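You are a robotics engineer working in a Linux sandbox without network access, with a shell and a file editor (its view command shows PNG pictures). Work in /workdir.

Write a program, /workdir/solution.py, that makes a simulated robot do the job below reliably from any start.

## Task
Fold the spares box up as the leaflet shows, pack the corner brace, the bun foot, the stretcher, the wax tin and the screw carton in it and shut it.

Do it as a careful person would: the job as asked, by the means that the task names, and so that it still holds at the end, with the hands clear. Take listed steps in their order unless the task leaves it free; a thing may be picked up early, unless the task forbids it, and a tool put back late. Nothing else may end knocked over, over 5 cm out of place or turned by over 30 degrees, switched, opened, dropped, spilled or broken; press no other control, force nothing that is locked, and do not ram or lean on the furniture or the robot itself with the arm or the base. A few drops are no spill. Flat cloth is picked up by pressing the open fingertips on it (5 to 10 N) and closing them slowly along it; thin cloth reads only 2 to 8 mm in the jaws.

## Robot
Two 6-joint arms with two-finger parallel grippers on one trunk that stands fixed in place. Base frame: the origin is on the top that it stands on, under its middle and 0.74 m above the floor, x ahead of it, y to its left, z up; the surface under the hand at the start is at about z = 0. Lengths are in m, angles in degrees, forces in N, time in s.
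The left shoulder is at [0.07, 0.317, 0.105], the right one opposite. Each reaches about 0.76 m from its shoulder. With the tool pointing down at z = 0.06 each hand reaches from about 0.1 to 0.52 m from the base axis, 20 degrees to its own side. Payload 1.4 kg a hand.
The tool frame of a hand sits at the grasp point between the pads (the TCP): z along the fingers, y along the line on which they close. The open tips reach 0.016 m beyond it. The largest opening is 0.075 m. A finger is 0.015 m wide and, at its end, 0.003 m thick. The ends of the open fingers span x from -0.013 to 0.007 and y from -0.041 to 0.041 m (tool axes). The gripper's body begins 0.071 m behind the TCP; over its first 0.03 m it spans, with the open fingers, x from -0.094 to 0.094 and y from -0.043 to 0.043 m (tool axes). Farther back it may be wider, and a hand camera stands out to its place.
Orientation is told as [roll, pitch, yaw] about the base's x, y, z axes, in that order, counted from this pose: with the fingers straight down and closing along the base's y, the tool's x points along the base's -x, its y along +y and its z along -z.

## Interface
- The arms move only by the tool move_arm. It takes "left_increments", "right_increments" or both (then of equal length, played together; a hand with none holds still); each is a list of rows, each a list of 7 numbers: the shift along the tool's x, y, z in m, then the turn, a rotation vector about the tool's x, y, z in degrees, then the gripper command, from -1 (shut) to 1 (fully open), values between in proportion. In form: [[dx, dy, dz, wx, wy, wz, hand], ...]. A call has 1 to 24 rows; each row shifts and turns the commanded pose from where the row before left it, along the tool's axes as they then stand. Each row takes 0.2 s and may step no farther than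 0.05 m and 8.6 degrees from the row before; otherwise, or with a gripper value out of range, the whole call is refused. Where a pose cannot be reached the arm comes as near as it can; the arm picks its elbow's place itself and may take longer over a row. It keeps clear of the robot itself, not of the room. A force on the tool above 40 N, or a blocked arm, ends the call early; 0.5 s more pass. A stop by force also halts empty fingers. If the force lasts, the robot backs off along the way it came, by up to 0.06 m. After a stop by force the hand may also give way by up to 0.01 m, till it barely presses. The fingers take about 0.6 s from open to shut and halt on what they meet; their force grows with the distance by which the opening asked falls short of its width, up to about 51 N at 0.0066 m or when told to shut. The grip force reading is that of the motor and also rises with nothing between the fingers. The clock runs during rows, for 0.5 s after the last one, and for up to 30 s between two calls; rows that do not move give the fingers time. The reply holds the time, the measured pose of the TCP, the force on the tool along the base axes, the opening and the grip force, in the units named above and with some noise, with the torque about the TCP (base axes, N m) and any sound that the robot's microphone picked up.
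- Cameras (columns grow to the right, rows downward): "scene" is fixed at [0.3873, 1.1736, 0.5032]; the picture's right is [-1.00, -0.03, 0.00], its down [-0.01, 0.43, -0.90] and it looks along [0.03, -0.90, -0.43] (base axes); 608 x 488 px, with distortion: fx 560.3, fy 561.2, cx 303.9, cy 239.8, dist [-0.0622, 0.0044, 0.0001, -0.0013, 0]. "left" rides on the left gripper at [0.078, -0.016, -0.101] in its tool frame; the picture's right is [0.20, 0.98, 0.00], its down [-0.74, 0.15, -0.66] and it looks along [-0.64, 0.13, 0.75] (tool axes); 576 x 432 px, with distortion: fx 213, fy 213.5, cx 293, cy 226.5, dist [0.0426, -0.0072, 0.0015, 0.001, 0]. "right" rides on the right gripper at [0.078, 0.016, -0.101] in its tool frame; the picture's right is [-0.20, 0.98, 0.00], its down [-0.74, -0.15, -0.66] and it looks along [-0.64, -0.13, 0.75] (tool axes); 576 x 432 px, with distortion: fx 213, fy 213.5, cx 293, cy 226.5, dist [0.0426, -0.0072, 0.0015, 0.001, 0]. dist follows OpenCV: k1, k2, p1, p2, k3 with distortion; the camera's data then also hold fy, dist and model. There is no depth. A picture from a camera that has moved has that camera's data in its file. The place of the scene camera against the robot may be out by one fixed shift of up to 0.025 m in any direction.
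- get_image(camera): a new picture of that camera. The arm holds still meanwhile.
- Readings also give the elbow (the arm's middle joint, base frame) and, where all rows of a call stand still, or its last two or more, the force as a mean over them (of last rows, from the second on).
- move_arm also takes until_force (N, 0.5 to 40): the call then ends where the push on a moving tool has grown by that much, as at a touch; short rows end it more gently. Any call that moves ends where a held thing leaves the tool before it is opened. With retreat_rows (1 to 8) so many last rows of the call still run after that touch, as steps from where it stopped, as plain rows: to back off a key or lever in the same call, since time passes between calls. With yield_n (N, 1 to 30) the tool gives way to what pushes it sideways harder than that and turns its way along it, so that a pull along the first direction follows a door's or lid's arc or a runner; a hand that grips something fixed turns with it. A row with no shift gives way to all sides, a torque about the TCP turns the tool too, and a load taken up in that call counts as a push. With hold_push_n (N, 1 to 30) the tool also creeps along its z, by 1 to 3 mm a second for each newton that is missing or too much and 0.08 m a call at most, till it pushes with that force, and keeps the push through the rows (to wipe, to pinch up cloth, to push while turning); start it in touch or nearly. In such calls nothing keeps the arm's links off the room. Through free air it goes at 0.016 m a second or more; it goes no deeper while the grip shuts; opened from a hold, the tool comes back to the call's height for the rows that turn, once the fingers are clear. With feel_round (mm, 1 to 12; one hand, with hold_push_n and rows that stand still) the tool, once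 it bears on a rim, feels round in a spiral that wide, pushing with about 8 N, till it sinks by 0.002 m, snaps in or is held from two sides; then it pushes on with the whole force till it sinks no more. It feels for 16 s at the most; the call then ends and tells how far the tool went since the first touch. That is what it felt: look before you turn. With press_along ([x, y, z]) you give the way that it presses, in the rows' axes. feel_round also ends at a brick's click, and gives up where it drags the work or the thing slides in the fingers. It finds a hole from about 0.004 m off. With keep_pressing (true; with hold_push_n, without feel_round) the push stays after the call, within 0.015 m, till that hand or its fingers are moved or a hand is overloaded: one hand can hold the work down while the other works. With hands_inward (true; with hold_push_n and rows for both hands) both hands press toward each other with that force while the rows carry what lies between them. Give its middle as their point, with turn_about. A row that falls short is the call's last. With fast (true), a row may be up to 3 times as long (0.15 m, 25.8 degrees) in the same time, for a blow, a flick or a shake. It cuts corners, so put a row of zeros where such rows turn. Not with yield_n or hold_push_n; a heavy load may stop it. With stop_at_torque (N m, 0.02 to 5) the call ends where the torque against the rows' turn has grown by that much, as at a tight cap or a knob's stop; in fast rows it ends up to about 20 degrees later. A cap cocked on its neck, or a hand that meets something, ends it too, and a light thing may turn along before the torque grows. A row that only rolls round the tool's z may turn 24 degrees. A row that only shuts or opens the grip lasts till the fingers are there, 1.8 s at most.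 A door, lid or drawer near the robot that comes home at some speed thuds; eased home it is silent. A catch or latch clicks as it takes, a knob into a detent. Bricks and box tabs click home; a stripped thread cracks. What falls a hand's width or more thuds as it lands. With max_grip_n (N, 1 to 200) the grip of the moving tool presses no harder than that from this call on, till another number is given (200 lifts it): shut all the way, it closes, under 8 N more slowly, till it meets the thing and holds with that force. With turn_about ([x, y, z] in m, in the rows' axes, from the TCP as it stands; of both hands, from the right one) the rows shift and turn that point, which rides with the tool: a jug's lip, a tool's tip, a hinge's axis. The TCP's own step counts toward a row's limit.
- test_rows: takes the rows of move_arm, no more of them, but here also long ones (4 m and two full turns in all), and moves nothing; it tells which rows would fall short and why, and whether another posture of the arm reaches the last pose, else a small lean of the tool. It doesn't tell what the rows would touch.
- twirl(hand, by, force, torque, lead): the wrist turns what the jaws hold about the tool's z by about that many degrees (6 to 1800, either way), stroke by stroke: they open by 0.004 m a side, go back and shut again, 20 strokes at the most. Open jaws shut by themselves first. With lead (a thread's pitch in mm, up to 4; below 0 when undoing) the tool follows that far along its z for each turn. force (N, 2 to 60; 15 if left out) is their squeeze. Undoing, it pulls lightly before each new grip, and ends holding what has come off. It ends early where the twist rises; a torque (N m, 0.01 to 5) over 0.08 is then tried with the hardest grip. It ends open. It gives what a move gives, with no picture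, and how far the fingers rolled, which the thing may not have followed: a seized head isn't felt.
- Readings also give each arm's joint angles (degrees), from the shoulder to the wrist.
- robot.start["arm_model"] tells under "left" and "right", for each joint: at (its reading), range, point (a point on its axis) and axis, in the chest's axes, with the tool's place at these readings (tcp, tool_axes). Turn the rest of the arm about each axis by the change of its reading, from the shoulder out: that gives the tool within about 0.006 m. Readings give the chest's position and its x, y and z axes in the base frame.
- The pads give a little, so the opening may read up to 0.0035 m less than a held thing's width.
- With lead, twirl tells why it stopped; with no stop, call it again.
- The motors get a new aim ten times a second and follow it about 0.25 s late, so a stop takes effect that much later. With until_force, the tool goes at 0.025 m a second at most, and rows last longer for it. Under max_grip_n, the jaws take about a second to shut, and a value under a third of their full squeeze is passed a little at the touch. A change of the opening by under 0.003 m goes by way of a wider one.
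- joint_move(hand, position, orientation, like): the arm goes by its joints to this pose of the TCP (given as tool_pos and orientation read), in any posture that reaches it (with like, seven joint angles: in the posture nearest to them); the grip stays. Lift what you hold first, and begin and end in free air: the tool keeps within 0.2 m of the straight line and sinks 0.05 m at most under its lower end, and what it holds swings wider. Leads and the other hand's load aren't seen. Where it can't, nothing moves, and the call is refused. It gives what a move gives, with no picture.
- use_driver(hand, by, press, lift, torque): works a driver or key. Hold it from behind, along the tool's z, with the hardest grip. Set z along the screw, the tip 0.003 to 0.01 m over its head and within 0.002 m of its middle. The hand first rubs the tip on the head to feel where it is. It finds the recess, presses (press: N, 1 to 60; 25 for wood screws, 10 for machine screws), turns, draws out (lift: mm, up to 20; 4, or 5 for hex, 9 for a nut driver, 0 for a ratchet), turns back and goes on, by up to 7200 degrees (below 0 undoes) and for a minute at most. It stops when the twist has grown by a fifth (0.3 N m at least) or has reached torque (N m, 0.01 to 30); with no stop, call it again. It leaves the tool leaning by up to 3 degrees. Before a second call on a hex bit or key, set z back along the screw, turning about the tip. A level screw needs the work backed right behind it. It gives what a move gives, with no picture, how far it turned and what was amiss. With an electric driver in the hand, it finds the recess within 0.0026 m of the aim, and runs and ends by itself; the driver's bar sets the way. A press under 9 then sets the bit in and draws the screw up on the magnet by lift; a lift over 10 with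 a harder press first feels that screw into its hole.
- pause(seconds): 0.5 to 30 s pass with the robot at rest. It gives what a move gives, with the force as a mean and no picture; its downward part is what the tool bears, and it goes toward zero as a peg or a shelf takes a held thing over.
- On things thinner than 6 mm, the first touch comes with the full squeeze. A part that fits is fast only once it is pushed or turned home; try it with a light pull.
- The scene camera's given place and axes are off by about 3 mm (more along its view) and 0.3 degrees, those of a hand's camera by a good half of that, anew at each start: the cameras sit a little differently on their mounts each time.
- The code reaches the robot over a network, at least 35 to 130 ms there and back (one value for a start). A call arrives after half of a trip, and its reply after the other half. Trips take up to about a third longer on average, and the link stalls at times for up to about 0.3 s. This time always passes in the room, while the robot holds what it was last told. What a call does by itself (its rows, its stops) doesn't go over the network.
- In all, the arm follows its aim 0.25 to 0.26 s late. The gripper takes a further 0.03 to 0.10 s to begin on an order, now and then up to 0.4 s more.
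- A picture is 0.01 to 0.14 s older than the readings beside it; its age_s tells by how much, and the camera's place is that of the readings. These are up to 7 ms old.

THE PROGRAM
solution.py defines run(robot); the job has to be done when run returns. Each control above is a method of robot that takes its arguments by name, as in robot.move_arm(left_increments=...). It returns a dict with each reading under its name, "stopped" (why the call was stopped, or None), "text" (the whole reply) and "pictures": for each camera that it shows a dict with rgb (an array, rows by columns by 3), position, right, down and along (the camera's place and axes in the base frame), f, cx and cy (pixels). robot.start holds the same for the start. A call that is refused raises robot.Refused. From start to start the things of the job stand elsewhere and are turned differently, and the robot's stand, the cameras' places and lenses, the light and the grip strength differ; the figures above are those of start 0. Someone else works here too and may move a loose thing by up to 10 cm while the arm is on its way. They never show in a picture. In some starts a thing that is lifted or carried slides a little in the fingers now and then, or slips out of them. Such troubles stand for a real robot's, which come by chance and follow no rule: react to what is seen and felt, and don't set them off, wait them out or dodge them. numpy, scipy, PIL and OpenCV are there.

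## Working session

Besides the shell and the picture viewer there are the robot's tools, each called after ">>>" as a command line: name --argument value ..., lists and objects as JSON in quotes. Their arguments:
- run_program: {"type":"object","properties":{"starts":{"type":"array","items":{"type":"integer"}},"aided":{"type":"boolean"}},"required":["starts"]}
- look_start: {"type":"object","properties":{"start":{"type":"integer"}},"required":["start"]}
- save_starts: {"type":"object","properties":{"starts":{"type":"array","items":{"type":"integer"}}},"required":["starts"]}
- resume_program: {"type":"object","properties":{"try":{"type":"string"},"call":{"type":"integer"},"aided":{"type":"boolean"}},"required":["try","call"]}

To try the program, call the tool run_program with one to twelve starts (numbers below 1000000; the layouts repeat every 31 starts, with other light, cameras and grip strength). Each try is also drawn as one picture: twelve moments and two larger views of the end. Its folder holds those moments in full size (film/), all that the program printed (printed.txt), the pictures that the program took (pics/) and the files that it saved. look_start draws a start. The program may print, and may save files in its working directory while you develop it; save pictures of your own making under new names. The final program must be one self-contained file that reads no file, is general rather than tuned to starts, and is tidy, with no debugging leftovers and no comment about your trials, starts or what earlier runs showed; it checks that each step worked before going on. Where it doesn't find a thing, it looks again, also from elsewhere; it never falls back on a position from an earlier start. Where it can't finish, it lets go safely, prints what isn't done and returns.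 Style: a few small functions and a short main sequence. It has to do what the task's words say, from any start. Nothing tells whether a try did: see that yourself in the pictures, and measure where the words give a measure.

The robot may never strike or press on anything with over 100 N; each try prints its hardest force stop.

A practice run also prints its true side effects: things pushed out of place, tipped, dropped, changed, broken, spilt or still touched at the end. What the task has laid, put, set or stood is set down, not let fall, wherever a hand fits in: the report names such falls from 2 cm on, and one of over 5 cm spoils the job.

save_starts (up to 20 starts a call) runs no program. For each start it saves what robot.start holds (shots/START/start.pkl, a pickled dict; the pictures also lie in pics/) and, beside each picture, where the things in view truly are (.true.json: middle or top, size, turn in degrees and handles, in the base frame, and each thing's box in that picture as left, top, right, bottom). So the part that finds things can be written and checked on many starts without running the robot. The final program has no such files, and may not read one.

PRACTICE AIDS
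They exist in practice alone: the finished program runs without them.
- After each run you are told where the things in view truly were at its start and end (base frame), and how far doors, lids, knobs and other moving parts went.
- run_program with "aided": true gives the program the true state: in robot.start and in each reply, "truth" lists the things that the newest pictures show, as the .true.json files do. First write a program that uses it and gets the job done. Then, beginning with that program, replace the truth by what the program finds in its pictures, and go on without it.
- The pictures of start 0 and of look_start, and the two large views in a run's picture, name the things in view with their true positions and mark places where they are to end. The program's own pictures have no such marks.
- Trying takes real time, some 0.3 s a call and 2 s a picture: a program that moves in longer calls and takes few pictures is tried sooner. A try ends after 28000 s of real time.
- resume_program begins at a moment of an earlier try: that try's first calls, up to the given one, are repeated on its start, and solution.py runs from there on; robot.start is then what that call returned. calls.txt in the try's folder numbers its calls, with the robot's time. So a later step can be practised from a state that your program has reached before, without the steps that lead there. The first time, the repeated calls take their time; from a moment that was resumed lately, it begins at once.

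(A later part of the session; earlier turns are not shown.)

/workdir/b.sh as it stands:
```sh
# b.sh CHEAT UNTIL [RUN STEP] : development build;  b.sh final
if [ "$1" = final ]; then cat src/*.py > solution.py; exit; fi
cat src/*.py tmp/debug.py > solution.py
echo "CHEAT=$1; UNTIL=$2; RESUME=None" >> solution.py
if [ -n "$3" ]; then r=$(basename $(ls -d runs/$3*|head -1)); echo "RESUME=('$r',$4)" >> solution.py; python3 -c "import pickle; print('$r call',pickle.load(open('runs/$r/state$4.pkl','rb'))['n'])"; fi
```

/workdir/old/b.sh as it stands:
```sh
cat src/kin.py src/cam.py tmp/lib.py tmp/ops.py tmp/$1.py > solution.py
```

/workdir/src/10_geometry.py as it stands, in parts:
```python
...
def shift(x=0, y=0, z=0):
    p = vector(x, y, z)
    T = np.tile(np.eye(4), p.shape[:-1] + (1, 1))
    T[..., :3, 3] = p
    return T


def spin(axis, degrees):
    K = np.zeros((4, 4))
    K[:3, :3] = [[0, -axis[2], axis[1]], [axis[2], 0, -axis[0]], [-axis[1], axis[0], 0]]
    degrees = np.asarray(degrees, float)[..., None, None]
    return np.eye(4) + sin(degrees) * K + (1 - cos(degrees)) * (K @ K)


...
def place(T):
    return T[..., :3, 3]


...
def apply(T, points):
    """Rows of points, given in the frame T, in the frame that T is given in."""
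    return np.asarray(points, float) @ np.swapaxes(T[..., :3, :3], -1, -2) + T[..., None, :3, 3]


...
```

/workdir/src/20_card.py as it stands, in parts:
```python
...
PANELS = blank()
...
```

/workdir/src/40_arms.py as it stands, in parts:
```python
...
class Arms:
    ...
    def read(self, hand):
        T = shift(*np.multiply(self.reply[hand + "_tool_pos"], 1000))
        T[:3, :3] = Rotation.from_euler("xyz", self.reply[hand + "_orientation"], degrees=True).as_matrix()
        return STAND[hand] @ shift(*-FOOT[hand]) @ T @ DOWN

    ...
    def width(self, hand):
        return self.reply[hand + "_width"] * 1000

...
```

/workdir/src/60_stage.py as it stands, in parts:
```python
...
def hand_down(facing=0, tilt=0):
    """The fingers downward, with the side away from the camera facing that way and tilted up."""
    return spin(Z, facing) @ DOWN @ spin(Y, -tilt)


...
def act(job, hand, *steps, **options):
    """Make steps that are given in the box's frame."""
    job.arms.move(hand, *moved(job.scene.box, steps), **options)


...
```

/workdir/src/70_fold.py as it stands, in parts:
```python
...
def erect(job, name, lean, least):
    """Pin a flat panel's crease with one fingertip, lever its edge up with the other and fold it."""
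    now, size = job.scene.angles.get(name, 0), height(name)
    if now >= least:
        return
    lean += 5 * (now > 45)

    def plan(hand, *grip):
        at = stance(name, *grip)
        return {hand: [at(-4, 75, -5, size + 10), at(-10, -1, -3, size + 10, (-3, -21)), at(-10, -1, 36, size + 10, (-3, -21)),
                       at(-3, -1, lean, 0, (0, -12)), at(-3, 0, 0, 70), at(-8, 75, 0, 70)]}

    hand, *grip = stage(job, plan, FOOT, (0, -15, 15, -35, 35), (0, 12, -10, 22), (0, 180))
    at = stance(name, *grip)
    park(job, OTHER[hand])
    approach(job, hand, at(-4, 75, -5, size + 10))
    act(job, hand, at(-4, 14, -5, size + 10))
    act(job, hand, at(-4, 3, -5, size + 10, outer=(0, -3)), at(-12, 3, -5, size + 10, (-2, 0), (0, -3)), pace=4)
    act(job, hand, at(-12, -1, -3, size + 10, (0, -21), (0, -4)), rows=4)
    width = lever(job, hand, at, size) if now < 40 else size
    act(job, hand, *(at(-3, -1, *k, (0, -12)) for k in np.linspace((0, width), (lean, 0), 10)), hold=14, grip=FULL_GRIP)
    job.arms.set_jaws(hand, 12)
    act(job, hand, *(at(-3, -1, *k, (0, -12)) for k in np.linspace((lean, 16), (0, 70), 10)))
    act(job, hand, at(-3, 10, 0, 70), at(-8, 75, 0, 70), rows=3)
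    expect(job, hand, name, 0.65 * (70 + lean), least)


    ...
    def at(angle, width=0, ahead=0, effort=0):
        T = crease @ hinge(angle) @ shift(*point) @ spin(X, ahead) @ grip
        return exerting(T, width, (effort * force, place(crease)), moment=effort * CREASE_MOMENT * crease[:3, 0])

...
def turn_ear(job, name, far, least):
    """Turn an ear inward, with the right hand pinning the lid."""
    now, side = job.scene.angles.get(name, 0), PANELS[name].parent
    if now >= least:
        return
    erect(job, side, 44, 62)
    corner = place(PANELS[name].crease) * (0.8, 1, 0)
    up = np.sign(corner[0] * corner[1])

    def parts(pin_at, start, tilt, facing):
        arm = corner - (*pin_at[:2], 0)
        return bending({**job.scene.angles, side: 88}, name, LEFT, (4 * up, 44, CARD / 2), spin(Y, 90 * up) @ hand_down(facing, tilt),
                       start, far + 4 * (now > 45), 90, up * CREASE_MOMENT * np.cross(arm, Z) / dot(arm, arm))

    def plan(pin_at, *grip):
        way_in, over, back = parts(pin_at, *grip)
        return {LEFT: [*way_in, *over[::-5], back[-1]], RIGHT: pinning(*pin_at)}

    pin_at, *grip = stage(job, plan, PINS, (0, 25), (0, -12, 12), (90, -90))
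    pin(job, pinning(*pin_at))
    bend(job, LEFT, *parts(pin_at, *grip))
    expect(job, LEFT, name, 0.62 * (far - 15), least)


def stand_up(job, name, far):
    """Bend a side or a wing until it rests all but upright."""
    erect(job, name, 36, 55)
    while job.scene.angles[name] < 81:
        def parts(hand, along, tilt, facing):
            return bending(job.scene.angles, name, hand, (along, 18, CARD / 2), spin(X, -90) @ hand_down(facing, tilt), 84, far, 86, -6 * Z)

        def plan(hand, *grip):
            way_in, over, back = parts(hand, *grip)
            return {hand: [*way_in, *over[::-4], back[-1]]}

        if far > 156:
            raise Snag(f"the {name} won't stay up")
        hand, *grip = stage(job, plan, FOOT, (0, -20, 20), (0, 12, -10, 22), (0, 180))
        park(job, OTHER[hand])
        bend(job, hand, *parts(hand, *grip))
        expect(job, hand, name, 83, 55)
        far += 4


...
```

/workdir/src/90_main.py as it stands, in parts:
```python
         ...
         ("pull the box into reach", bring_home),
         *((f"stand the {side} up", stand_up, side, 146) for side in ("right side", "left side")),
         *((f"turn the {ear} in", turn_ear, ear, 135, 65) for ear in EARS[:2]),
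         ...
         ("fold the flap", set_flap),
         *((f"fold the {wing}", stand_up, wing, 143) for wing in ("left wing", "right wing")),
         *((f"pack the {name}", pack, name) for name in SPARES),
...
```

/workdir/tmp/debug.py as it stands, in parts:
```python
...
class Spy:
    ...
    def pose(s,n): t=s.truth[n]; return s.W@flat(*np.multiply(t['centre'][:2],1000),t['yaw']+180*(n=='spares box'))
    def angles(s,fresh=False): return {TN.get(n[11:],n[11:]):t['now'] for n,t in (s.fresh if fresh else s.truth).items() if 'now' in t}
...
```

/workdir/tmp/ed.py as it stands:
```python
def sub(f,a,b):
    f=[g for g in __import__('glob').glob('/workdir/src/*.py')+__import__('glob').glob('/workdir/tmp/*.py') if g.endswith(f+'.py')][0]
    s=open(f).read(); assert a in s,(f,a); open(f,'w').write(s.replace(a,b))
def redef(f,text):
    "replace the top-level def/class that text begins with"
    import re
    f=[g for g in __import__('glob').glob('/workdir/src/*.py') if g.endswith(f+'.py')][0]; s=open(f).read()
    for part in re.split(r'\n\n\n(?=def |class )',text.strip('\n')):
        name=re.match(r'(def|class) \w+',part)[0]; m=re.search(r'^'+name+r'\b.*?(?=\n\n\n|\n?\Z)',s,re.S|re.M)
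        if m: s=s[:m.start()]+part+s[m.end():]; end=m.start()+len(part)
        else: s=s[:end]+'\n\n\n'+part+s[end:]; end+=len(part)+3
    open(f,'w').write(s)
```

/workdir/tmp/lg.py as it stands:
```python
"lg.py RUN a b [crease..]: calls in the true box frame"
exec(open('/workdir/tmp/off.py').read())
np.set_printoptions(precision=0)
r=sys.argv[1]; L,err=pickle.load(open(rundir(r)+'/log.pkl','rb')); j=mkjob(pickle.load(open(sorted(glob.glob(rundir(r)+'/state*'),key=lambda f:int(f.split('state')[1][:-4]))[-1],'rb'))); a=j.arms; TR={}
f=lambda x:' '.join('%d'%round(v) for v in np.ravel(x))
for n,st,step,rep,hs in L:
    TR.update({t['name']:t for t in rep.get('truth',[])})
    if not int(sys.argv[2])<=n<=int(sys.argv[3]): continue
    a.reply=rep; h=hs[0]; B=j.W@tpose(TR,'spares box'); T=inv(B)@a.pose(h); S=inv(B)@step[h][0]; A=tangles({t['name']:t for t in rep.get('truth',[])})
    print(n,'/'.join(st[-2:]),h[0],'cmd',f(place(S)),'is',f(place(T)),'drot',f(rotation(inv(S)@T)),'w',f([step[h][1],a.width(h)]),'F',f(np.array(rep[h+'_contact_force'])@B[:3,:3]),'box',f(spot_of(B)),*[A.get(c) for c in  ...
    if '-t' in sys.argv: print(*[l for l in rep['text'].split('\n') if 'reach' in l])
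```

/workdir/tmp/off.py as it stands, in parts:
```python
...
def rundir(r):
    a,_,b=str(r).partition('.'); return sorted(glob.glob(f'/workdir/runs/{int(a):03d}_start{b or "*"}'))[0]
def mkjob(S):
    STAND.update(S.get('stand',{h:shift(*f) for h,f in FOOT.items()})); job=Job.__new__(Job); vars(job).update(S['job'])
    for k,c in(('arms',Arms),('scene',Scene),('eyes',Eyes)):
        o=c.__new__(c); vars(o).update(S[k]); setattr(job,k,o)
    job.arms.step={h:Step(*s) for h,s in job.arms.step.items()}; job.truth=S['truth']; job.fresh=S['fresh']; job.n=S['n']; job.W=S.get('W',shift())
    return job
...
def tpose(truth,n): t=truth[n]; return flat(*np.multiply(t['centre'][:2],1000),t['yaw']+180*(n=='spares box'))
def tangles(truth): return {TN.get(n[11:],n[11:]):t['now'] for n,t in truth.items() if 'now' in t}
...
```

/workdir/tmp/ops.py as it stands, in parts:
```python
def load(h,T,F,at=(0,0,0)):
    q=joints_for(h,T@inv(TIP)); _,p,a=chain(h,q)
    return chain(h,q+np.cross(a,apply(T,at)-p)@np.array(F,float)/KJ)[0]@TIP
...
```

```bash
cd /workdir && cat > tmp/lev.py <<'EOF'
"strokes of each lever: inner tip y, width, Fy, Fz after the squeeze -> angle after the rock"
exec(open('/workdir/tmp/off.py').read())
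for r in sys.argv[1:]:
    L,err=pickle.load(open(rundir(r)+'/log.pkl','rb')); j=mkjob(pickle.load(open(sorted(glob.glob(rundir(r)+'/state*'),key=lambda f:int(f.split('state')[1][:-4]))[-1],'rb'))); a=j.arms; TR={}; k=0
    for n,st,step,rep,hs in L:
        TR.update({t['name']:t for t in rep.get('truth',[])})
        if st[-1]!='lever': k=0; continue
        a.reply=rep; h=hs[0]; B=j.W@tpose(TR,'spares box'); T=inv(B)@a.pose(h)
        if k==0:
            name=min(['left side','right side','inner wall','flap','left wing','right wing'],key=lambda m:norm(place(PANELS[m].crease@shift(0,25))-place(T))); print(f'\n{r} {n} {name} {h[0]}:',end=' ')
        C=PANELS[name].crease; P=apply(inv(C)@T,[Y*a.width(h)/2,-Y*a.width(h)/2]); F=np.array(rep[h+'_contact_force'])@(B@C)[:3,:3]
        if k%3==0: print(f'[{P[:,1].min():.0f} w{a.width(h):.0f} F{F[1]:.0f},{F[2]:.0f}]',end='')
        if k%3==1: print(f'{tangles(TR).get(name):.0f}',end=' ')
        k+=1
EOF
python3 tmp/lev.py 77.0 77.5 77.7 78.3 78.5
```

```text
77.0 71 left side l: [-7 w56 F2,24]0 [-3 w53 F2,22]1 [-3 w52 F3,22]0 [-2 w52 F3,23]0 [-3 w52 F2,25]1 [-3 w52 F3,23]1 [-4 w52 F3,24]1 
77.0 109 left side l: [-10 w59 F4,25]8 [-3 w52 F3,25]45 [1 w47 F2,24]55 [0 w45 F2,24]63 [-1 w36 F2,25]
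77.0 161 right side l: [-1 w52 F4,27]40 [3 w47 F3,26]51 [1 w46 F-0,2]
77.0 179 right side l: [-1 w47 F1,22]71 [1 w36 F-0,22]77 [-5 w21 F2,18]53 
77.0 199 right side l: [-4 w46 F1,22]89 [-3 w37 F1,22]101 [-2 w38 F2,22]
77.0 314 inner wall l: [-9 w57 F4,23]1 [-2 w47 F4,23]1 [0 w46 F2,23]8 [-0 w50 F2,24]7 [-1 w50 F1,26]16 [-2 w51 F2,24]42 
77.5 73 left side l: [-7 w55 F4,23]12 [-2 w49 F4,23]51 [0 w46 F3,22]58 [-1 w43 F2,23]70 [-1 w38 F2,22]
77.5 122 right side l: [-3 w56 F4,22]40 [3 w47 F6,25]49 [3 w46 F4,25]54 [3 w45 F5,27]64 [2 w39 F3,23]
77.5 209 inner wall l: [-8 w57 F4,23]1 [-2 w49 F2,22]7 [1 w45 F4,23]33 [-2 w48 F3,23]45 [-1 w45 F2,22]56 [-2 w42 F2,24]87 [-3 w35 F2,24]
77.7 71 left side l: [-7 w56 F5,23]10 [1 w49 F3,24]48 [2 w47 F3,23]51 [2 w46 F3,24]60 [1 w44 F3,23]68 [-0 w36 F2,23]
77.7 140 right side l: [-0 w53 F5,25]3 [1 w51 F5,26]41 [5 w47 F5,26]50 [4 w47 F4,23]60 [3 w43 F3,25]68 [3 w36 F1,21]
77.7 242 inner wall l: [-4 w55 F3,22]1 [0 w48 F3,22]7 [-2 w51 F3,22]38 [-0 w46 F4,23]48 [-0 w45 F2,22]56 [-0 w43 F2,22]63 [-0 w35 F0,23]
78.3 73 left side l: [-2 w51 F2,23]41 [1 w47 F2,23]54 [-0 w45 F2,23]63 [-2 w37 F1,24]
78.3 103 right side l: [0 w51 F4,25]41 [3 w47 F4,25]52 [3 w46 F3,26]58 [-1 w53 F0,3]
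78.3 124 right side l: [-6 w54 F0,2]
78.3 136 right side l: [-7 w52 F1,2]
78.3 148 right side l: [-5 w54 F0,1]
78.3 160 right side l: [-6 w54 F1,1]
78.3 172 right side l: [-6 w55 F-0,4]
78.5 73 left side l: [-2 w50 F2,20]40 [0 w46 F1,20]54 [-1 w44 F3,20]68 [-1 w36 F-1,21]
78.5 120 right side l: [5 w48 F4,24]41 [5 w46 F4,23]53 [2 w45 F5,23]64 [2 w37 F4,23]
78.5 343 inner wall l: [-0 w48 F3,20]36 [3 w45 F3,20]47 [1 w45 F3,21]54 [1 w42 F2,20]68 [0 w34 F3,21]Traceback (most recent call last):
  File "/workdir/tmp/lev.py", line 7, in <module>
    if st[-1]!='lever': k=0; continue
       ~~^^^^
IndexError: list index out of range
```

```bash
cd /workdir && cat > tmp/e.py <<'EOF'
exec(open('/workdir/tmp/ed.py').read())
redef('70_fold','''
def lever(job, hand, at, size, angle):
    """Squeeze the edge and rock it up, ever more gently, until it stands high enough to give way to the finger."""
    y, span = -10, size + 10
    for press in (19, 17, 14, 12, 12, 12, 12)[int(max(angle, 0) / 9):]:
        act(job, hand, at(y, -1, -4, span, (0, -press), (0, -2)), rows=3)
        act(job, hand, at(y, -1, -4, span, (-3, -press), (0, -2), squeeze=16), rows=4, hold=2, grip=20)
        width = job.arms.width(hand)
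        if press < 17 and width < size - 12:
            break
        act(job, hand, *(at(y, -1, lean, width, (-3, -press - 2), (0, 2), squeeze=14) for lean in np.linspace(3, 36, 6)), hold=11)
        y, span = -3, size + 1
        act(job, hand, *(at(y, -1, lean, span + 7, (0, -10)) for lean in (36, *np.linspace(36, -4, 8))), *[at(y, -1, -4, span, (0, -8), (0, -2))] * 3)
    return job.arms.width(hand)
''')
sub('70_fold','''    act(job, hand, at(-12, -1, -3, size + 10, (0, -21), (0, -4)), rows=4)
    width = lever(job, hand, at, size) if now < 40 else size
''','''    width = lever(job, hand, at, size, now) if now < 40 else size
''')
sub('70_fold','''    def parts(pin_at, start, tilt, facing):''','''    def parts(pin_at, start, bearing):''')
sub('70_fold','''spin(Y, 90 * up) @ hand_down(facing, tilt),''','''spin(Y, 90 * up) @ hand_down(*bearing),''')
sub('70_fold','''PINS, (0, 25), (0, -12, 12), (90, -90))''','''PINS, (0, 25), [(90, 0), (90, -12), (90, 12), (-90, 10), (-90, 0)])''')
sub('70_fold','''def stand_up(job, name, far):
    """Bend a side or a wing until it rests all but upright."""
    erect(job, name, 36, 55)
    while job.scene.angles[name] < 81:''','''def stand_up(job, name, least):
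    """Bend a side or a wing until it rests all but upright."""
    erect(job, name, 36, 55)
    far = 147
    while job.scene.angles[name] < least:''')
sub('90_main','side, 146)','side, 77)'); sub('90_main','wing, 143)','wing, 79)'); sub('90_main','171, 89','171, 86')
sub('lev',"if st[-1]!='lever'","if st[-1:]!=['lever']"); sub('lev','k%3==0','k%4==1'); sub('lev','k%3==1','k%4==2')
EOF
python3 tmp/e.py; sh b.sh 1 20 078_start5 11
```

```text
078_start5 call 390
```

>>> resume_program --try "078_start5" --call 390 --aided true

```text
start 5: the program ran to its end; ended at 1739 s after 295 calls; force stops 0; side effects: spares lid is still touched; picture: runs/079_start5/film.png
truly, at the start (base frame, m): spares box middle [0.321, 0.313, 0.002], turned 120.0 degrees; corner brace middle [0.631, 0.477, 0.016], turned 44.0 degrees; spares box inside top [0.319, 0.312, 0.003], turned 120.0 degrees; bun foot middle [0.488, 0.634, 0.014], turned -130.0 degrees; stretcher middle [0.572, 0.569, 0.011], turned 3.0 degrees; wax tin middle [0.384, -0.161, 0.011], turned 164.0 degrees; screw carton middle [0.275, 0.039, 0.013], turned 22.0 degrees; spares box right side middle [0.258, 0.423, 0.002], turned to 0.0 degrees (shut 90.0, open 0.0); spares box right back ear middle [0.163, 0.369, 0.002], turned to 0.0 degrees (shut 90.0, open 0.0); spares box right front ear middle [0.353, 0.478, 0.002], turned to -0.0 degrees (shut 90.0, open 0.0); tape measure middle [0.198, -0.071, 0.019], turned -49.0 degrees; spares box right lid wing middle [0.074, 0.306, 0.002], turned to 0.0 degrees (shut 90.0, open 0.0); spares box back wall middle [0.226, 0.259, 0.002], turned to -0.0 degrees (shut 90.0, open 0.0); spares box front wall middle [0.416, 0.368, 0.002],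 turned to -0.0 degrees (shut 90.0, open 0.0); spares box wall top middle [0.441, 0.382, 0.002], turned to -0.0 degrees (shut 90.0, open 0.0); spares box lid middle [0.135, 0.207, 0.002], turned to 0.0 degrees (shut 90.0, open 0.0)
truly, at the end (base frame, m): spares box middle [0.427, 0.337, 0.002], turned 144.0 degrees; corner brace middle [0.462, 0.349, 0.019], turned -32.0 degrees; bun foot middle [0.398, 0.391, 0.017], turned -174.0 degrees; stretcher middle [0.387, 0.286, 0.014], turned -36.0 degrees; wax tin middle [0.405, 0.323, 0.014], turned -169.0 degrees; screw carton middle [0.46, 0.287, 0.016], turned 61.0 degrees; spares box lid middle [0.405, 0.307, 0.117], turned to 35.3 degrees (shut 90.0, open 0.0); spares box right lid wing middle [0.335, 0.381, 0.108], turned to 80.2 degrees (shut 90.0, open 0.0); spares box right side middle [0.346, 0.397, 0.027], turned to 91.2 degrees (shut 90.0, open 0.0); spares box lid flap middle [0.442, 0.357, 0.166], turned to 97.0 degrees (shut 90.0, open 0.0); spares box right front ear middle [0.417, 0.445, 0.026], turned to 89.6 degrees (shut 90.0, open 0.0); spares box right back ear middle [0.322, 0.316, 0.026], turned to 93.4 degrees (shut 90.0, open 0.0); spares box back wall middle [0.378, 0.27, 0.027], turned to 90.6 degrees (shut 90.0, open 0.0); spares box wall top middle [0.475, 0.403, 0.053], turned to 79.7 degrees (shut 90.0, open 0.0); spares box left lid wing middle [0.495, 0.264, 0.108], turned to 86.1 degrees (shut 90.0, open 0.0); spares box inner wall middle [0.473, 0.4, 0.029], turned to 99.4 degrees (shut 90.0, open 0.0)
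truly, parts that move: spares box right side turns from 90 (shut) to 0 (open) degrees: 0 at the start, 0 to 143.4 on the way, 91.2 at the end; spares box right back ear turns from 90 (shut) to 0 (open) degrees: 0 at the start, -15.8 to 166.2 on the way, 93.4 at the end; spares box right front ear turns from 90 (shut) to 0 (open) degrees: -0 at the start, -15.4 to 136.8 on the way, 89.6 at the end; spares box right lid wing turns from 90 (shut) to 0 (open) degrees: 0 at the start, 0 to 147.1 on the way, 80.2 at the end; spares box back wall turns from 90 (shut) to 0 (open) degrees: -0 at the start, -3.4 to 90.6 on the way, 90.6 at the end; spares box front wall turns from 90 (shut) to 0 (open) degrees: -0 at the start, -0.5 to 90.6 on the way, 89.5 at the end; spares box wall top turns from 90 (shut) to 0 (open) degrees: -0 at the start, -1.9 to 88.7 on the way, 79.7 at the end; spares box lid turns from 90 (shut) to 0 (open) degrees: 0 at the start, -5 to 40.2 on the way, 35.3 at the end
|11@390 (left,0,0,180) FLA=73/71.9 (left,-25,-10,180) FLA=96/96.9 |12@426 (right,0,12,180) LW=68/66.6 (left,0,-10,0) LW=75/75.6 (right,20,22,180) LW=82/86.2 |13@476 CARRY[219. 219.  15.]->[222. 217.  14.] (right,-15,12,0) RW=109/68.7 (right,0,12,0) RW=82/83.6 |14@523 <stretcher 526 err[2. 5.] -3 s0.50 t0> pick STR:l s0 l0 w19 |15@541 <corner brace 546 err[6. 1.] 0 s0.91 t0> pick CB:l s0 l12 w36 |16@560 pick SC:r s0 l0 w40 !573 ['right: row 4 (row 4: joint 4 at its end (1 is at the shoulder); short by 0.008 m and 3.0 degrees)']
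Trying again: the right arm fell short (out of reach).
<screw carton 582 err[-80.  14.] 6 s0.01 t51> <screw carton 585 err[ 13. -10.] 30 s0.23 t0> !586 ["right: row 4 (row 4: the arm would meet the robot's body; short by 0.007 m and 0.0 degrees)"]
Trying again: the right arm fell short (out of reach).
pick SC:r s0 l12 w42 pick SC:l s0 l0 w40 |17@630 pick BF:l s0 l0 w51 |18@647 pick WT:r s0 l0 w50 <wax tin 667 err[-5. -0.] 0 s0.86 t0> |19@667 (-90,-25) FAILED shut the lid the right arm fell short (stopped in row 20 (right hand): the arm was blocked (hand on something outside))
```

View /workdir/runs/079_start5/film.png

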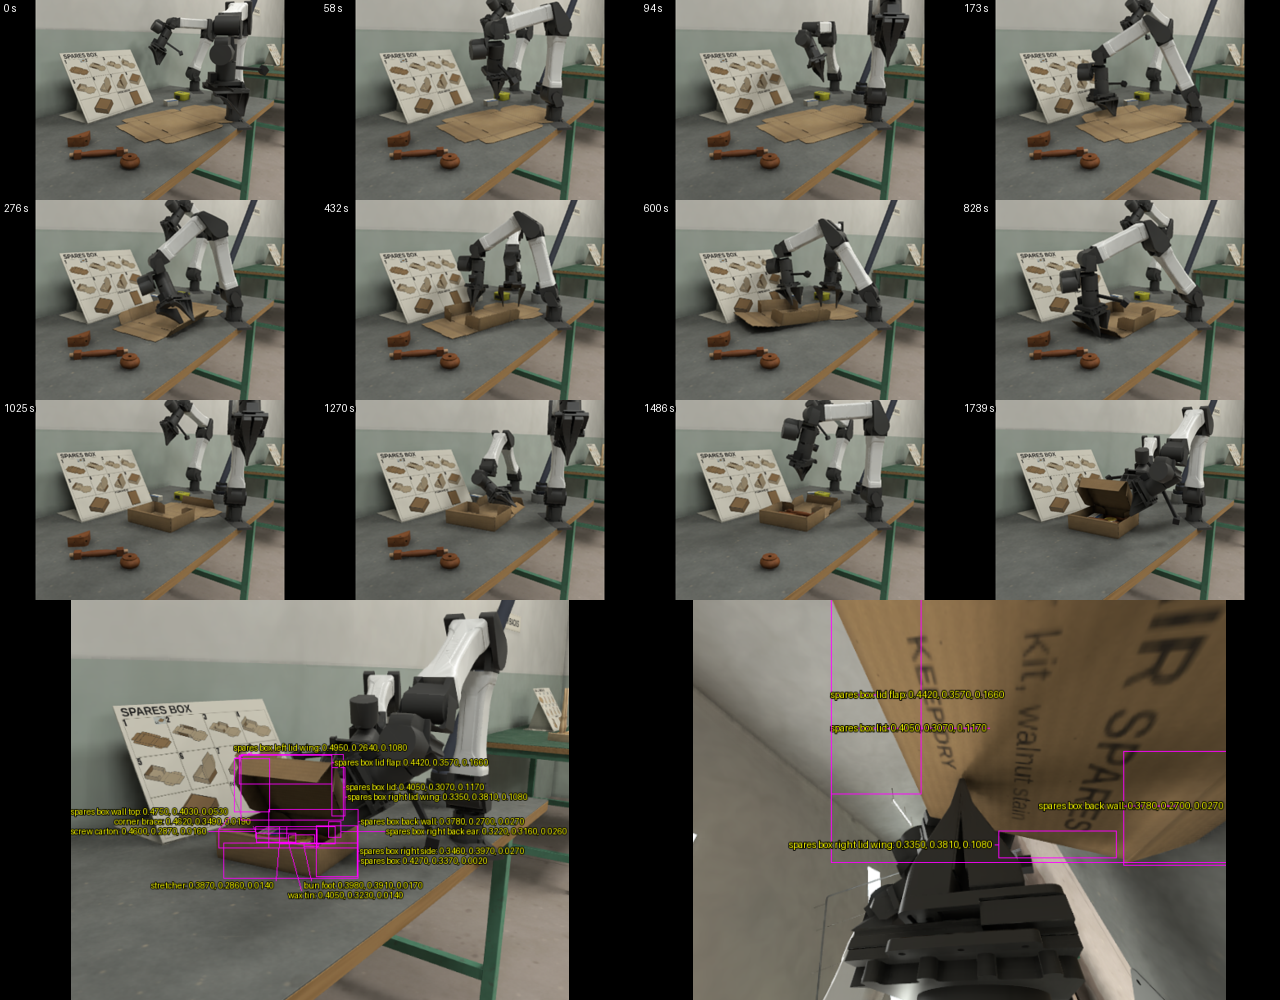

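```bash
cd /workdir; python3 tmp/lg.py 79.5 667 690 'back wall' lid 'left wing' 'right wing' flap -q; python3 tmp/lev.py 79.5; echo; python3 tmp/lg.py 79.5 562 590 -q | cut -d' ' -f1-3,8-
```

```text
668 park/travel r cmd 158 -423 286 is 159 -407 286 drot 0 0 2 w 0 0 F -1 1 1 box 238 232 13 None -0.0 86.2 83.5 96.6 q 33 -17 83 74 -1 3
669 park/travel r cmd 158 -423 286 is 158 -421 287 drot 0 0 0 w 0 0 F 0 0 1 box 238 232 13 None -0.0 86.2 83.5 96.6 q 32 -20 85 75 0 0
670 approach/travel l cmd -71 79 85 is -72 82 83 drot 0 0 0 w 35 35 F 0 1 0 box 238 232 13 0.0 None None None None q 38 -5 129 33 -54 61
672  l cmd -68 82 43 is -69 83 44 drot 0 0 0 w 35 35 F -1 0 1 box 238 232 13 0.0 None None None None q 37 0 134 23 -54 62
673 set_jaws l cmd -68 82 43 is -69 82 43 drot 0 0 0 w 0 9 F 0 2 0 box 237 232 13 0.0 None None None None q 37 0 135 23 -54 62
674 travel r cmd -24 -325 75 is 19 -305 110 drot -2 6 21 w 0 0 F 0 -1 1 box 237 232 13 None -0.0 None None 96.6 q 74 -19 140 8 -13 -62
675 travel r cmd -24 -325 75 is -24 -324 74 drot 0 0 1 w 0 0 F 0 -1 0 box 237 232 13 None -0.0 None None 96.6 q 84 -18 153 -8 -16 -77
676  l cmd -71 86 42 is -69 90 43 drot -1 0 2 w 0 9 F 1 -1 1 box 237 242 12 None -0.5 None None 96.6 q 40 17 115 45 -59 65
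677  r cmd -9 -218 68 is -9 -220 62 drot -1 0 0 w 0 0 F -1 -1 0 box 237 242 12 None 1.1 86.1 83.5 96.6 q 72 14 148 -53 -8 -87
678  l cmd -68 77 43 is -68 80 43 drot 0 0 0 w 0 9 F -1 3 0 box 237 237 13 None 12.3 86.1 83.5 96.6 q 37 0 134 23 -54 61
679  r cmd -47 33 111 is -28 -125 153 drot 3 1 0 w 0 0 F 1 -2 -1 box 237 237 13 None 10.7 86.1 83.5 96.6 q 70 15 112 -12 -7 -87
680  r cmd -46 33 111 is -46 0 152 drot -1 0 0 w 0 0 F -1 -4 0 box 236 237 13 None 39.7 None 83.5 96.6 q 68 43 66 10 -4 -87
681  r cmd -44 8 111 is -47 4 150 drot 3 1 0 w 0 0 F -1 -13 4 box 229 264 17 None 40.2 None 82.7 100.8 q 68 50 57 8 -5 -88
682  l cmd -69 73 43 is -69 78 43 drot -1 0 0 w 13 13 F 0 1 0 box 229 272 18 None 40.1 None 82.3 104.5 q 38 0 134 17 -50 59
683  l cmd -116 76 77 is -116 75 72 drot 0 0 0 w 13 13 F 1 0 -1 box 227 274 21 None 39.9 None 82.1 97.3 q 49 -3 128 41 -54 76
684  r cmd -43 -24 53 is -47 -8 138 drot 12 0 0 w 0 0 F 1 -6 5 box 219 296 15 90.6 40.1 None 81.3 97.0 q 67 55 60 -9 -4 -89
685  r cmd -41 -32 53 is -46 -15 147 drot 14 1 -1 w 0 0 F 0 -3 0 box 216 303 13 90.6 35.3 86.1 80.2 97.0 q 67 54 61 -12 -5 -90

79.5 395 flap l: [-4 w48 F2,21]14 [3 w39 F2,19]50 [2 w38 F4,17]59 [2 w35 F3,15]79 [1 w28 F0,1]
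79.5 433 left wing r: [-4 w45 F3,22]41 [2 w39 F3,21]53 [-2 w37 F3,18]66 [-2 w27 F3,16]
79.5 494 right wing r: [-7 w46 F3,21]41 [-2 w39 F2,19]53 [-0 w38 F2,16]63 [-0 w31 F-2,0]
562 park/travel l is -372 155 257 drot 0 0 0 w 0 0 F 0 1 1 box 238 232 13 q 70 -3 77 71 0 0
563 look_at/travel r is 143 -285 62 drot 0 0 0 w 0 0 F 0 0 0 box 238 232 13 q 52 34 73 74 -13 -44
565 pick_up/travel r is 105 -261 87 drot -11 7 -15 w 64 64 F 0 0 1 box 238 232 13 q 58 29 76 76 -36 89
566 pick_up/travel r is 122 -299 55 drot 0 0 0 w 64 64 F 0 -1 1 box 238 232 13 q 58 31 82 83 -40 113
568 transfer/pick_up r is 161 -309 8 drot 0 0 0 w 64 64 F 1 -1 0 box 238 232 13 q 53 31 94 67 -41 106
569 transfer/pick_up r is 162 -309 9 drot 0 0 0 w 40 40 F 0 0 0 box 238 232 13 q 52 31 93 68 -42 106
570 pick_up/set_jaws r is 162 -309 9 drot 0 0 0 w 0 40 F 0 0 0 box 238 232 13 q 52 31 93 68 -42 106
571 transfer/set_down r is 138 -304 38 drot 0 0 0 w 0 40 F 1 -1 0 box 238 232 13 q 56 31 87 77 -41 111
572 set_down/travel r is 93 -390 567 drot -6 -56 95 w 0 40 F 1 0 2 box 238 232 13 q 67 -15 46 68 -44 92
573 set_down/travel r is 111 -469 612 drot -12 -60 93 w 0 40 F 1 1 -1 box 238 232 13 q 62 -12 19 83 -38 89
574 let_go l is -373 154 257 drot 0 0 0 w 0 0 F 1 0 0 box 238 232 13 q 70 -3 77 70 0 0
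575 let_go r is 108 -451 595 drot 4 -1 -3 w 0 40 F -1 0 -1 box 238 232 13 q 64 -10 21 85 -40 89
576 park/travel r is 155 -425 289 drot 0 0 1 w 0 40 F -1 1 1 box 238 232 13 q 32 -20 85 76 0 1
577 park/travel r is 155 -425 289 drot 0 0 1 w 0 40 F 1 1 0 box 238 232 13 q 32 -20 85 76 0 1
578 look_at/travel l is -39 -47 158 drot 0 0 0 w 0 0 F 0 1 0 box 238 232 13 q 6 -5 101 74 -12 -48
580 park/travel l is -375 154 257 drot 0 0 0 w 0 0 F 1 0 0 box 238 232 13 q 71 -3 77 70 -1 0
581 look_at/travel r is 145 -423 89 drot 0 -1 -1 w 0 40 F 0 1 0 box 238 232 13 q 23 8 103 73 13 15
583 pick_up/travel r is 117 -450 60 drot 0 0 0 w 64 64 F 0 0 1 box 238 232 13 q 65 -37 149 37 -38 30
584 pick_up/travel r is 117 -450 60 drot 0 0 0 w 64 64 F -1 1 0 box 238 232 13 q 65 -37 149 37 -38 30
586 transfer/pick_up r is 125 -445 51 drot 0 0 0 w 64 64 F -1 0 0 box 238 232 13 q 62 -36 151 32 -36 27
587 let_go l is -375 154 257 drot 0 0 0 w 0 0 F 0 0 0 box 238 232 13 q 71 -3 77 70 -1 0
588 let_go r is 124 -445 50 drot 0 0 0 w 64 64 F 0 0 0 box 238 232 13 q 62 -36 151 32 -36 27
589 let_go/set_jaws r is 124 -445 49 drot 0 0 0 w 75 75 F 0 1 1 box 238 232 13 q 62 -36 151 32 -36 27
590 let_go r is 123 -446 77 drot 0 1 0 w 75 75 F 1 0 -1 box 238 232 13 q 62 -37 145 39 -36 27
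```

```bash
cd /workdir && python3 tmp/lg.py 79.5 391 690 'right side' 'left side' 'wall top' | awk '{k=$(NF-2)" "$(NF-1)" "$NF; gsub("None","-",k); if(k!=p && k!="- - -") printf "%s %s; ", $1,k; p=k}' | tail -c 900; echo; python3 tmp/lg.py 79.5 452 476 'left wing' | grep bend;  python3 tmp/lg.py 79.5 513 523 'right wing' | grep bend; python3 tmp/lg.py 79.5 417 426 flap; grep -c . runs/072_start0/printed.txt; tail -8 runs/072_start0/printed.txt | cut -c1-200
```

```text
0 -; 501 89.0 - -; 504 88.9 88.9 -; 505 88.9 - -; 507 88.9 88.9 -; 510 88.9 - -; 512 88.9 88.9 -; 514 88.9 - -; 516 88.9 88.9 -; 524 88.9 - 83.7; 531 - 88.9 83.7; 532 88.9 - 83.7; 533 88.9 88.9 83.7; 547 - 88.9 83.7; 550 88.9 88.9 83.7; 553 90.1 88.9 83.7; 554 91.5 88.9 83.7; 555 91.5 88.9 83.6; 561 91.5 - 83.6; 563 - 88.9 -; 568 - 88.9 -; 572 91.5 - 83.6; 578 91.5 88.9 83.6; 580 91.5 - 83.6; 581 91.5 - -; 591 91.5 - 83.6; 592 91.5 88.9 83.6; 594 91.5 - 83.6; 597 91.5 - -; 603 - 88.9 -; 612 91.5 - 83.6; 613 91.5 88.9 83.6; 614 91.5 88.9 -; 616 91.5 - -; 618 - 88.9 -; 621 91.5 - -; 622 91.5 88.9 83.6; 631 91.5 - 83.6; 639 91.5 88.9 83.6; 648 91.5 - 83.6; 650 - 88.9 -; 655 - 88.9 -; 658 - 88.9 -; 659 91.5 88.9 83.6; 668 91.5 - 83.6; 670 91.5 88.9 83.6; 673 91.5 88.9 83.3; 674 91.5 - 83.1; 676 91.5 - 81.4; 677 91.4 - 81.4; 681 91.4 - 81.6; 682 91.4 - 79.9; 683 91.4 - 79.7; 685 91.2 - 79.7; 
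457 stand_up/bend l cmd 104 -216 18 is 100 -216 18 drot 0 0 0 w 60 60 F -2 0 0 box 210 215 4 66.6
458 bend/set_jaws l cmd 104 -216 18 is 99 -215 20 drot 1 0 0 w 0 2 F 0 0 1 box 214 217 3 83.2
459 stand_up/bend l cmd 65 -187 11 is 86 -214 28 drot -3 -7 -8 w 0 14 F -6 -5 28 box 265 199 -7 130.7
460 stand_up/bend l cmd 89 -208 19 is 96 -212 22 drot -2 -1 0 w 0 2 F -1 -1 2 box 223 209 3 88.0
461 bend/set_jaws l cmd 89 -208 19 is 91 -210 21 drot -1 -1 0 w 40 40 F 0 0 0 box 223 209 3 75.6
462 stand_up/bend l cmd 89 -208 69 is 87 -206 67 drot 1 0 0 w 40 40 F 0 0 0 box 223 209 3 75.6
469 stand_up/bend r cmd 101 -233 19 is 102 -233 18 drot 0 0 0 w 60 60 F 0 -1 -1 box 223 209 3 75.6
470 bend/set_jaws r cmd 98 -234 19 is 98 -234 19 drot 0 0 0 w 0 2 F 1 0 1 box 226 210 3 83.6
471 stand_up/bend r cmd 78 -234 10 is 80 -235 9 drot 0 0 -1 w 0 2 F 0 -1 5 box 226 210 3 151.3
472 stand_up/bend r cmd 98 -233 19 is 99 -232 19 drot 0 0 0 w 0 2 F 1 1 1 box 226 211 2 86.2
473 bend/set_jaws r cmd 98 -233 19 is 99 -232 19 drot 0 0 0 w 40 40 F 0 0 0 box 226 211 2 86.2
474 stand_up/bend r cmd 98 -233 69 is 98 -232 67 drot 0 0 0 w 40 40 F -1 3 1 box 226 211 2 86.2
516 stand_up/bend r cmd -106 -215 18 is -102 -214 21 drot 0 0 0 w 60 60 F -1 5 1 box 220 216 14 68.7
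517 bend/set_jaws r cmd -102 -217 18 is -99 -216 23 drot 0 0 0 w 0 2 F 0 1 0 box 220 216 13 83.6
518 stand_up/bend r cmd -83 -216 11 is -80 -214 11 drot 0 0 0 w 0 2 F -1 0 5 box 218 216 14 147.1
519 stand_up/bend r cmd -100 -215 19 is -98 -215 22 drot 0 0 0 w 0 2 F 1 -3 -1 box 220 216 14 86.3
520 bend/set_jaws r cmd -100 -215 19 is -98 -214 22 drot 0 0 0 w 40 40 F -1 1 0 box 220 216 14 83.6
521 stand_up/bend r cmd -100 -215 69 is -100 -216 69 drot 0 0 0 w 40 40 F -1 4 1 box 220 216 14 83.6
417 look_at/travel l cmd 44 -239 87 is 45 -239 85 drot 0 0 0 w 0 0 F -2 0 -1 box 209 214 4 71.9
419 approach/travel l cmd 27 -280 80 is 30 -282 83 drot 0 0 0 w 73 73 F 0 0 0 box 209 214 4 71.9
421 set_flap l cmd 27 -280 10 is 29 -280 12 drot 0 -1 0 w 73 72 F -2 -1 17 box 209 214 4 71.9
422 set_flap l cmd 27 -255 2 is 30 -257 2 drot 0 -1 0 w 21 20 F 1 0 25 box 209 214 4 168.5
423 set_flap l cmd 27 -255 2 is 30 -257 2 drot 0 -1 0 w 21 20 F 0 -1 26 box 209 214 4 168.5
424 set_flap l cmd 27 -280 80 is 26 -281 79 drot 1 0 0 w 73 73 F -1 0 0 box 209 214 4 96.9
425 look_at/travel l cmd 32 -232 63 is 31 -231 63 drot 0 0 0 w 0 0 F 0 1 0 box 209 214 4 96.9
13
66 t887 r[-52.7  22.4 124.1] e[-5.2 -1.4 12.7] F[ 0.7 -3.6  0.6] w0 l[-85.4  82.8  50.4] e[-17.5  14.5   7.4] F[0.  2.7 0.8] w8 [0.342, 0.287, 0.002] 144.0 0 LID56 RW86 FL98 BW91
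off t889 r[-51.9  22.8 124.2] e[-5.  -1.1 12.8] F[ 0.1 -1.1  1.2] w0 [0.343, 0.288, 0.002] 146.0 0 LID56 RW86 FL98 BW90 LW86
76 t891 r[-51.9  25.5 111.8] e[-5.1  4.5 24.8] F[-0.   0.2  1.1] w0 [0.343, 0.289, 0.002] 145.0 0 LID62 RW86 FL98 BW90 LW86
84 t892 r[-50.6  28.6  92. ] e[-3.9  3.9 22.1] F[-0.  -0.6  0.9] w0 [0.343, 0.289, 0.002] 145.0 0 LID72 RW87 FL98 BW90 LW87
92 t894 r[-50.2  31.2  78.6] e[-3.6  5.3 26.1] F[ 0.9 -1.3  2.1] w0 [0.343, 0.289, 0.002] 145.0 0 LID79 RW87 FL98 BW90 LW87
! ['stopped in row 24 (right hand): the arm was blocked (hand on something outs']
press t904 r[-47.5  20.1  55.8] e[ 0.8 -2.7 -5.6] F[0.6 1.1 0.6] w0 [0.343, 0.289, 0.002] 145.0 0 LID93 RW88 FL97 BW90 LW88
free t912 [0.343, 0.288, 0.002] 145.0 0 RW88 LID92 BW90 FL97
```

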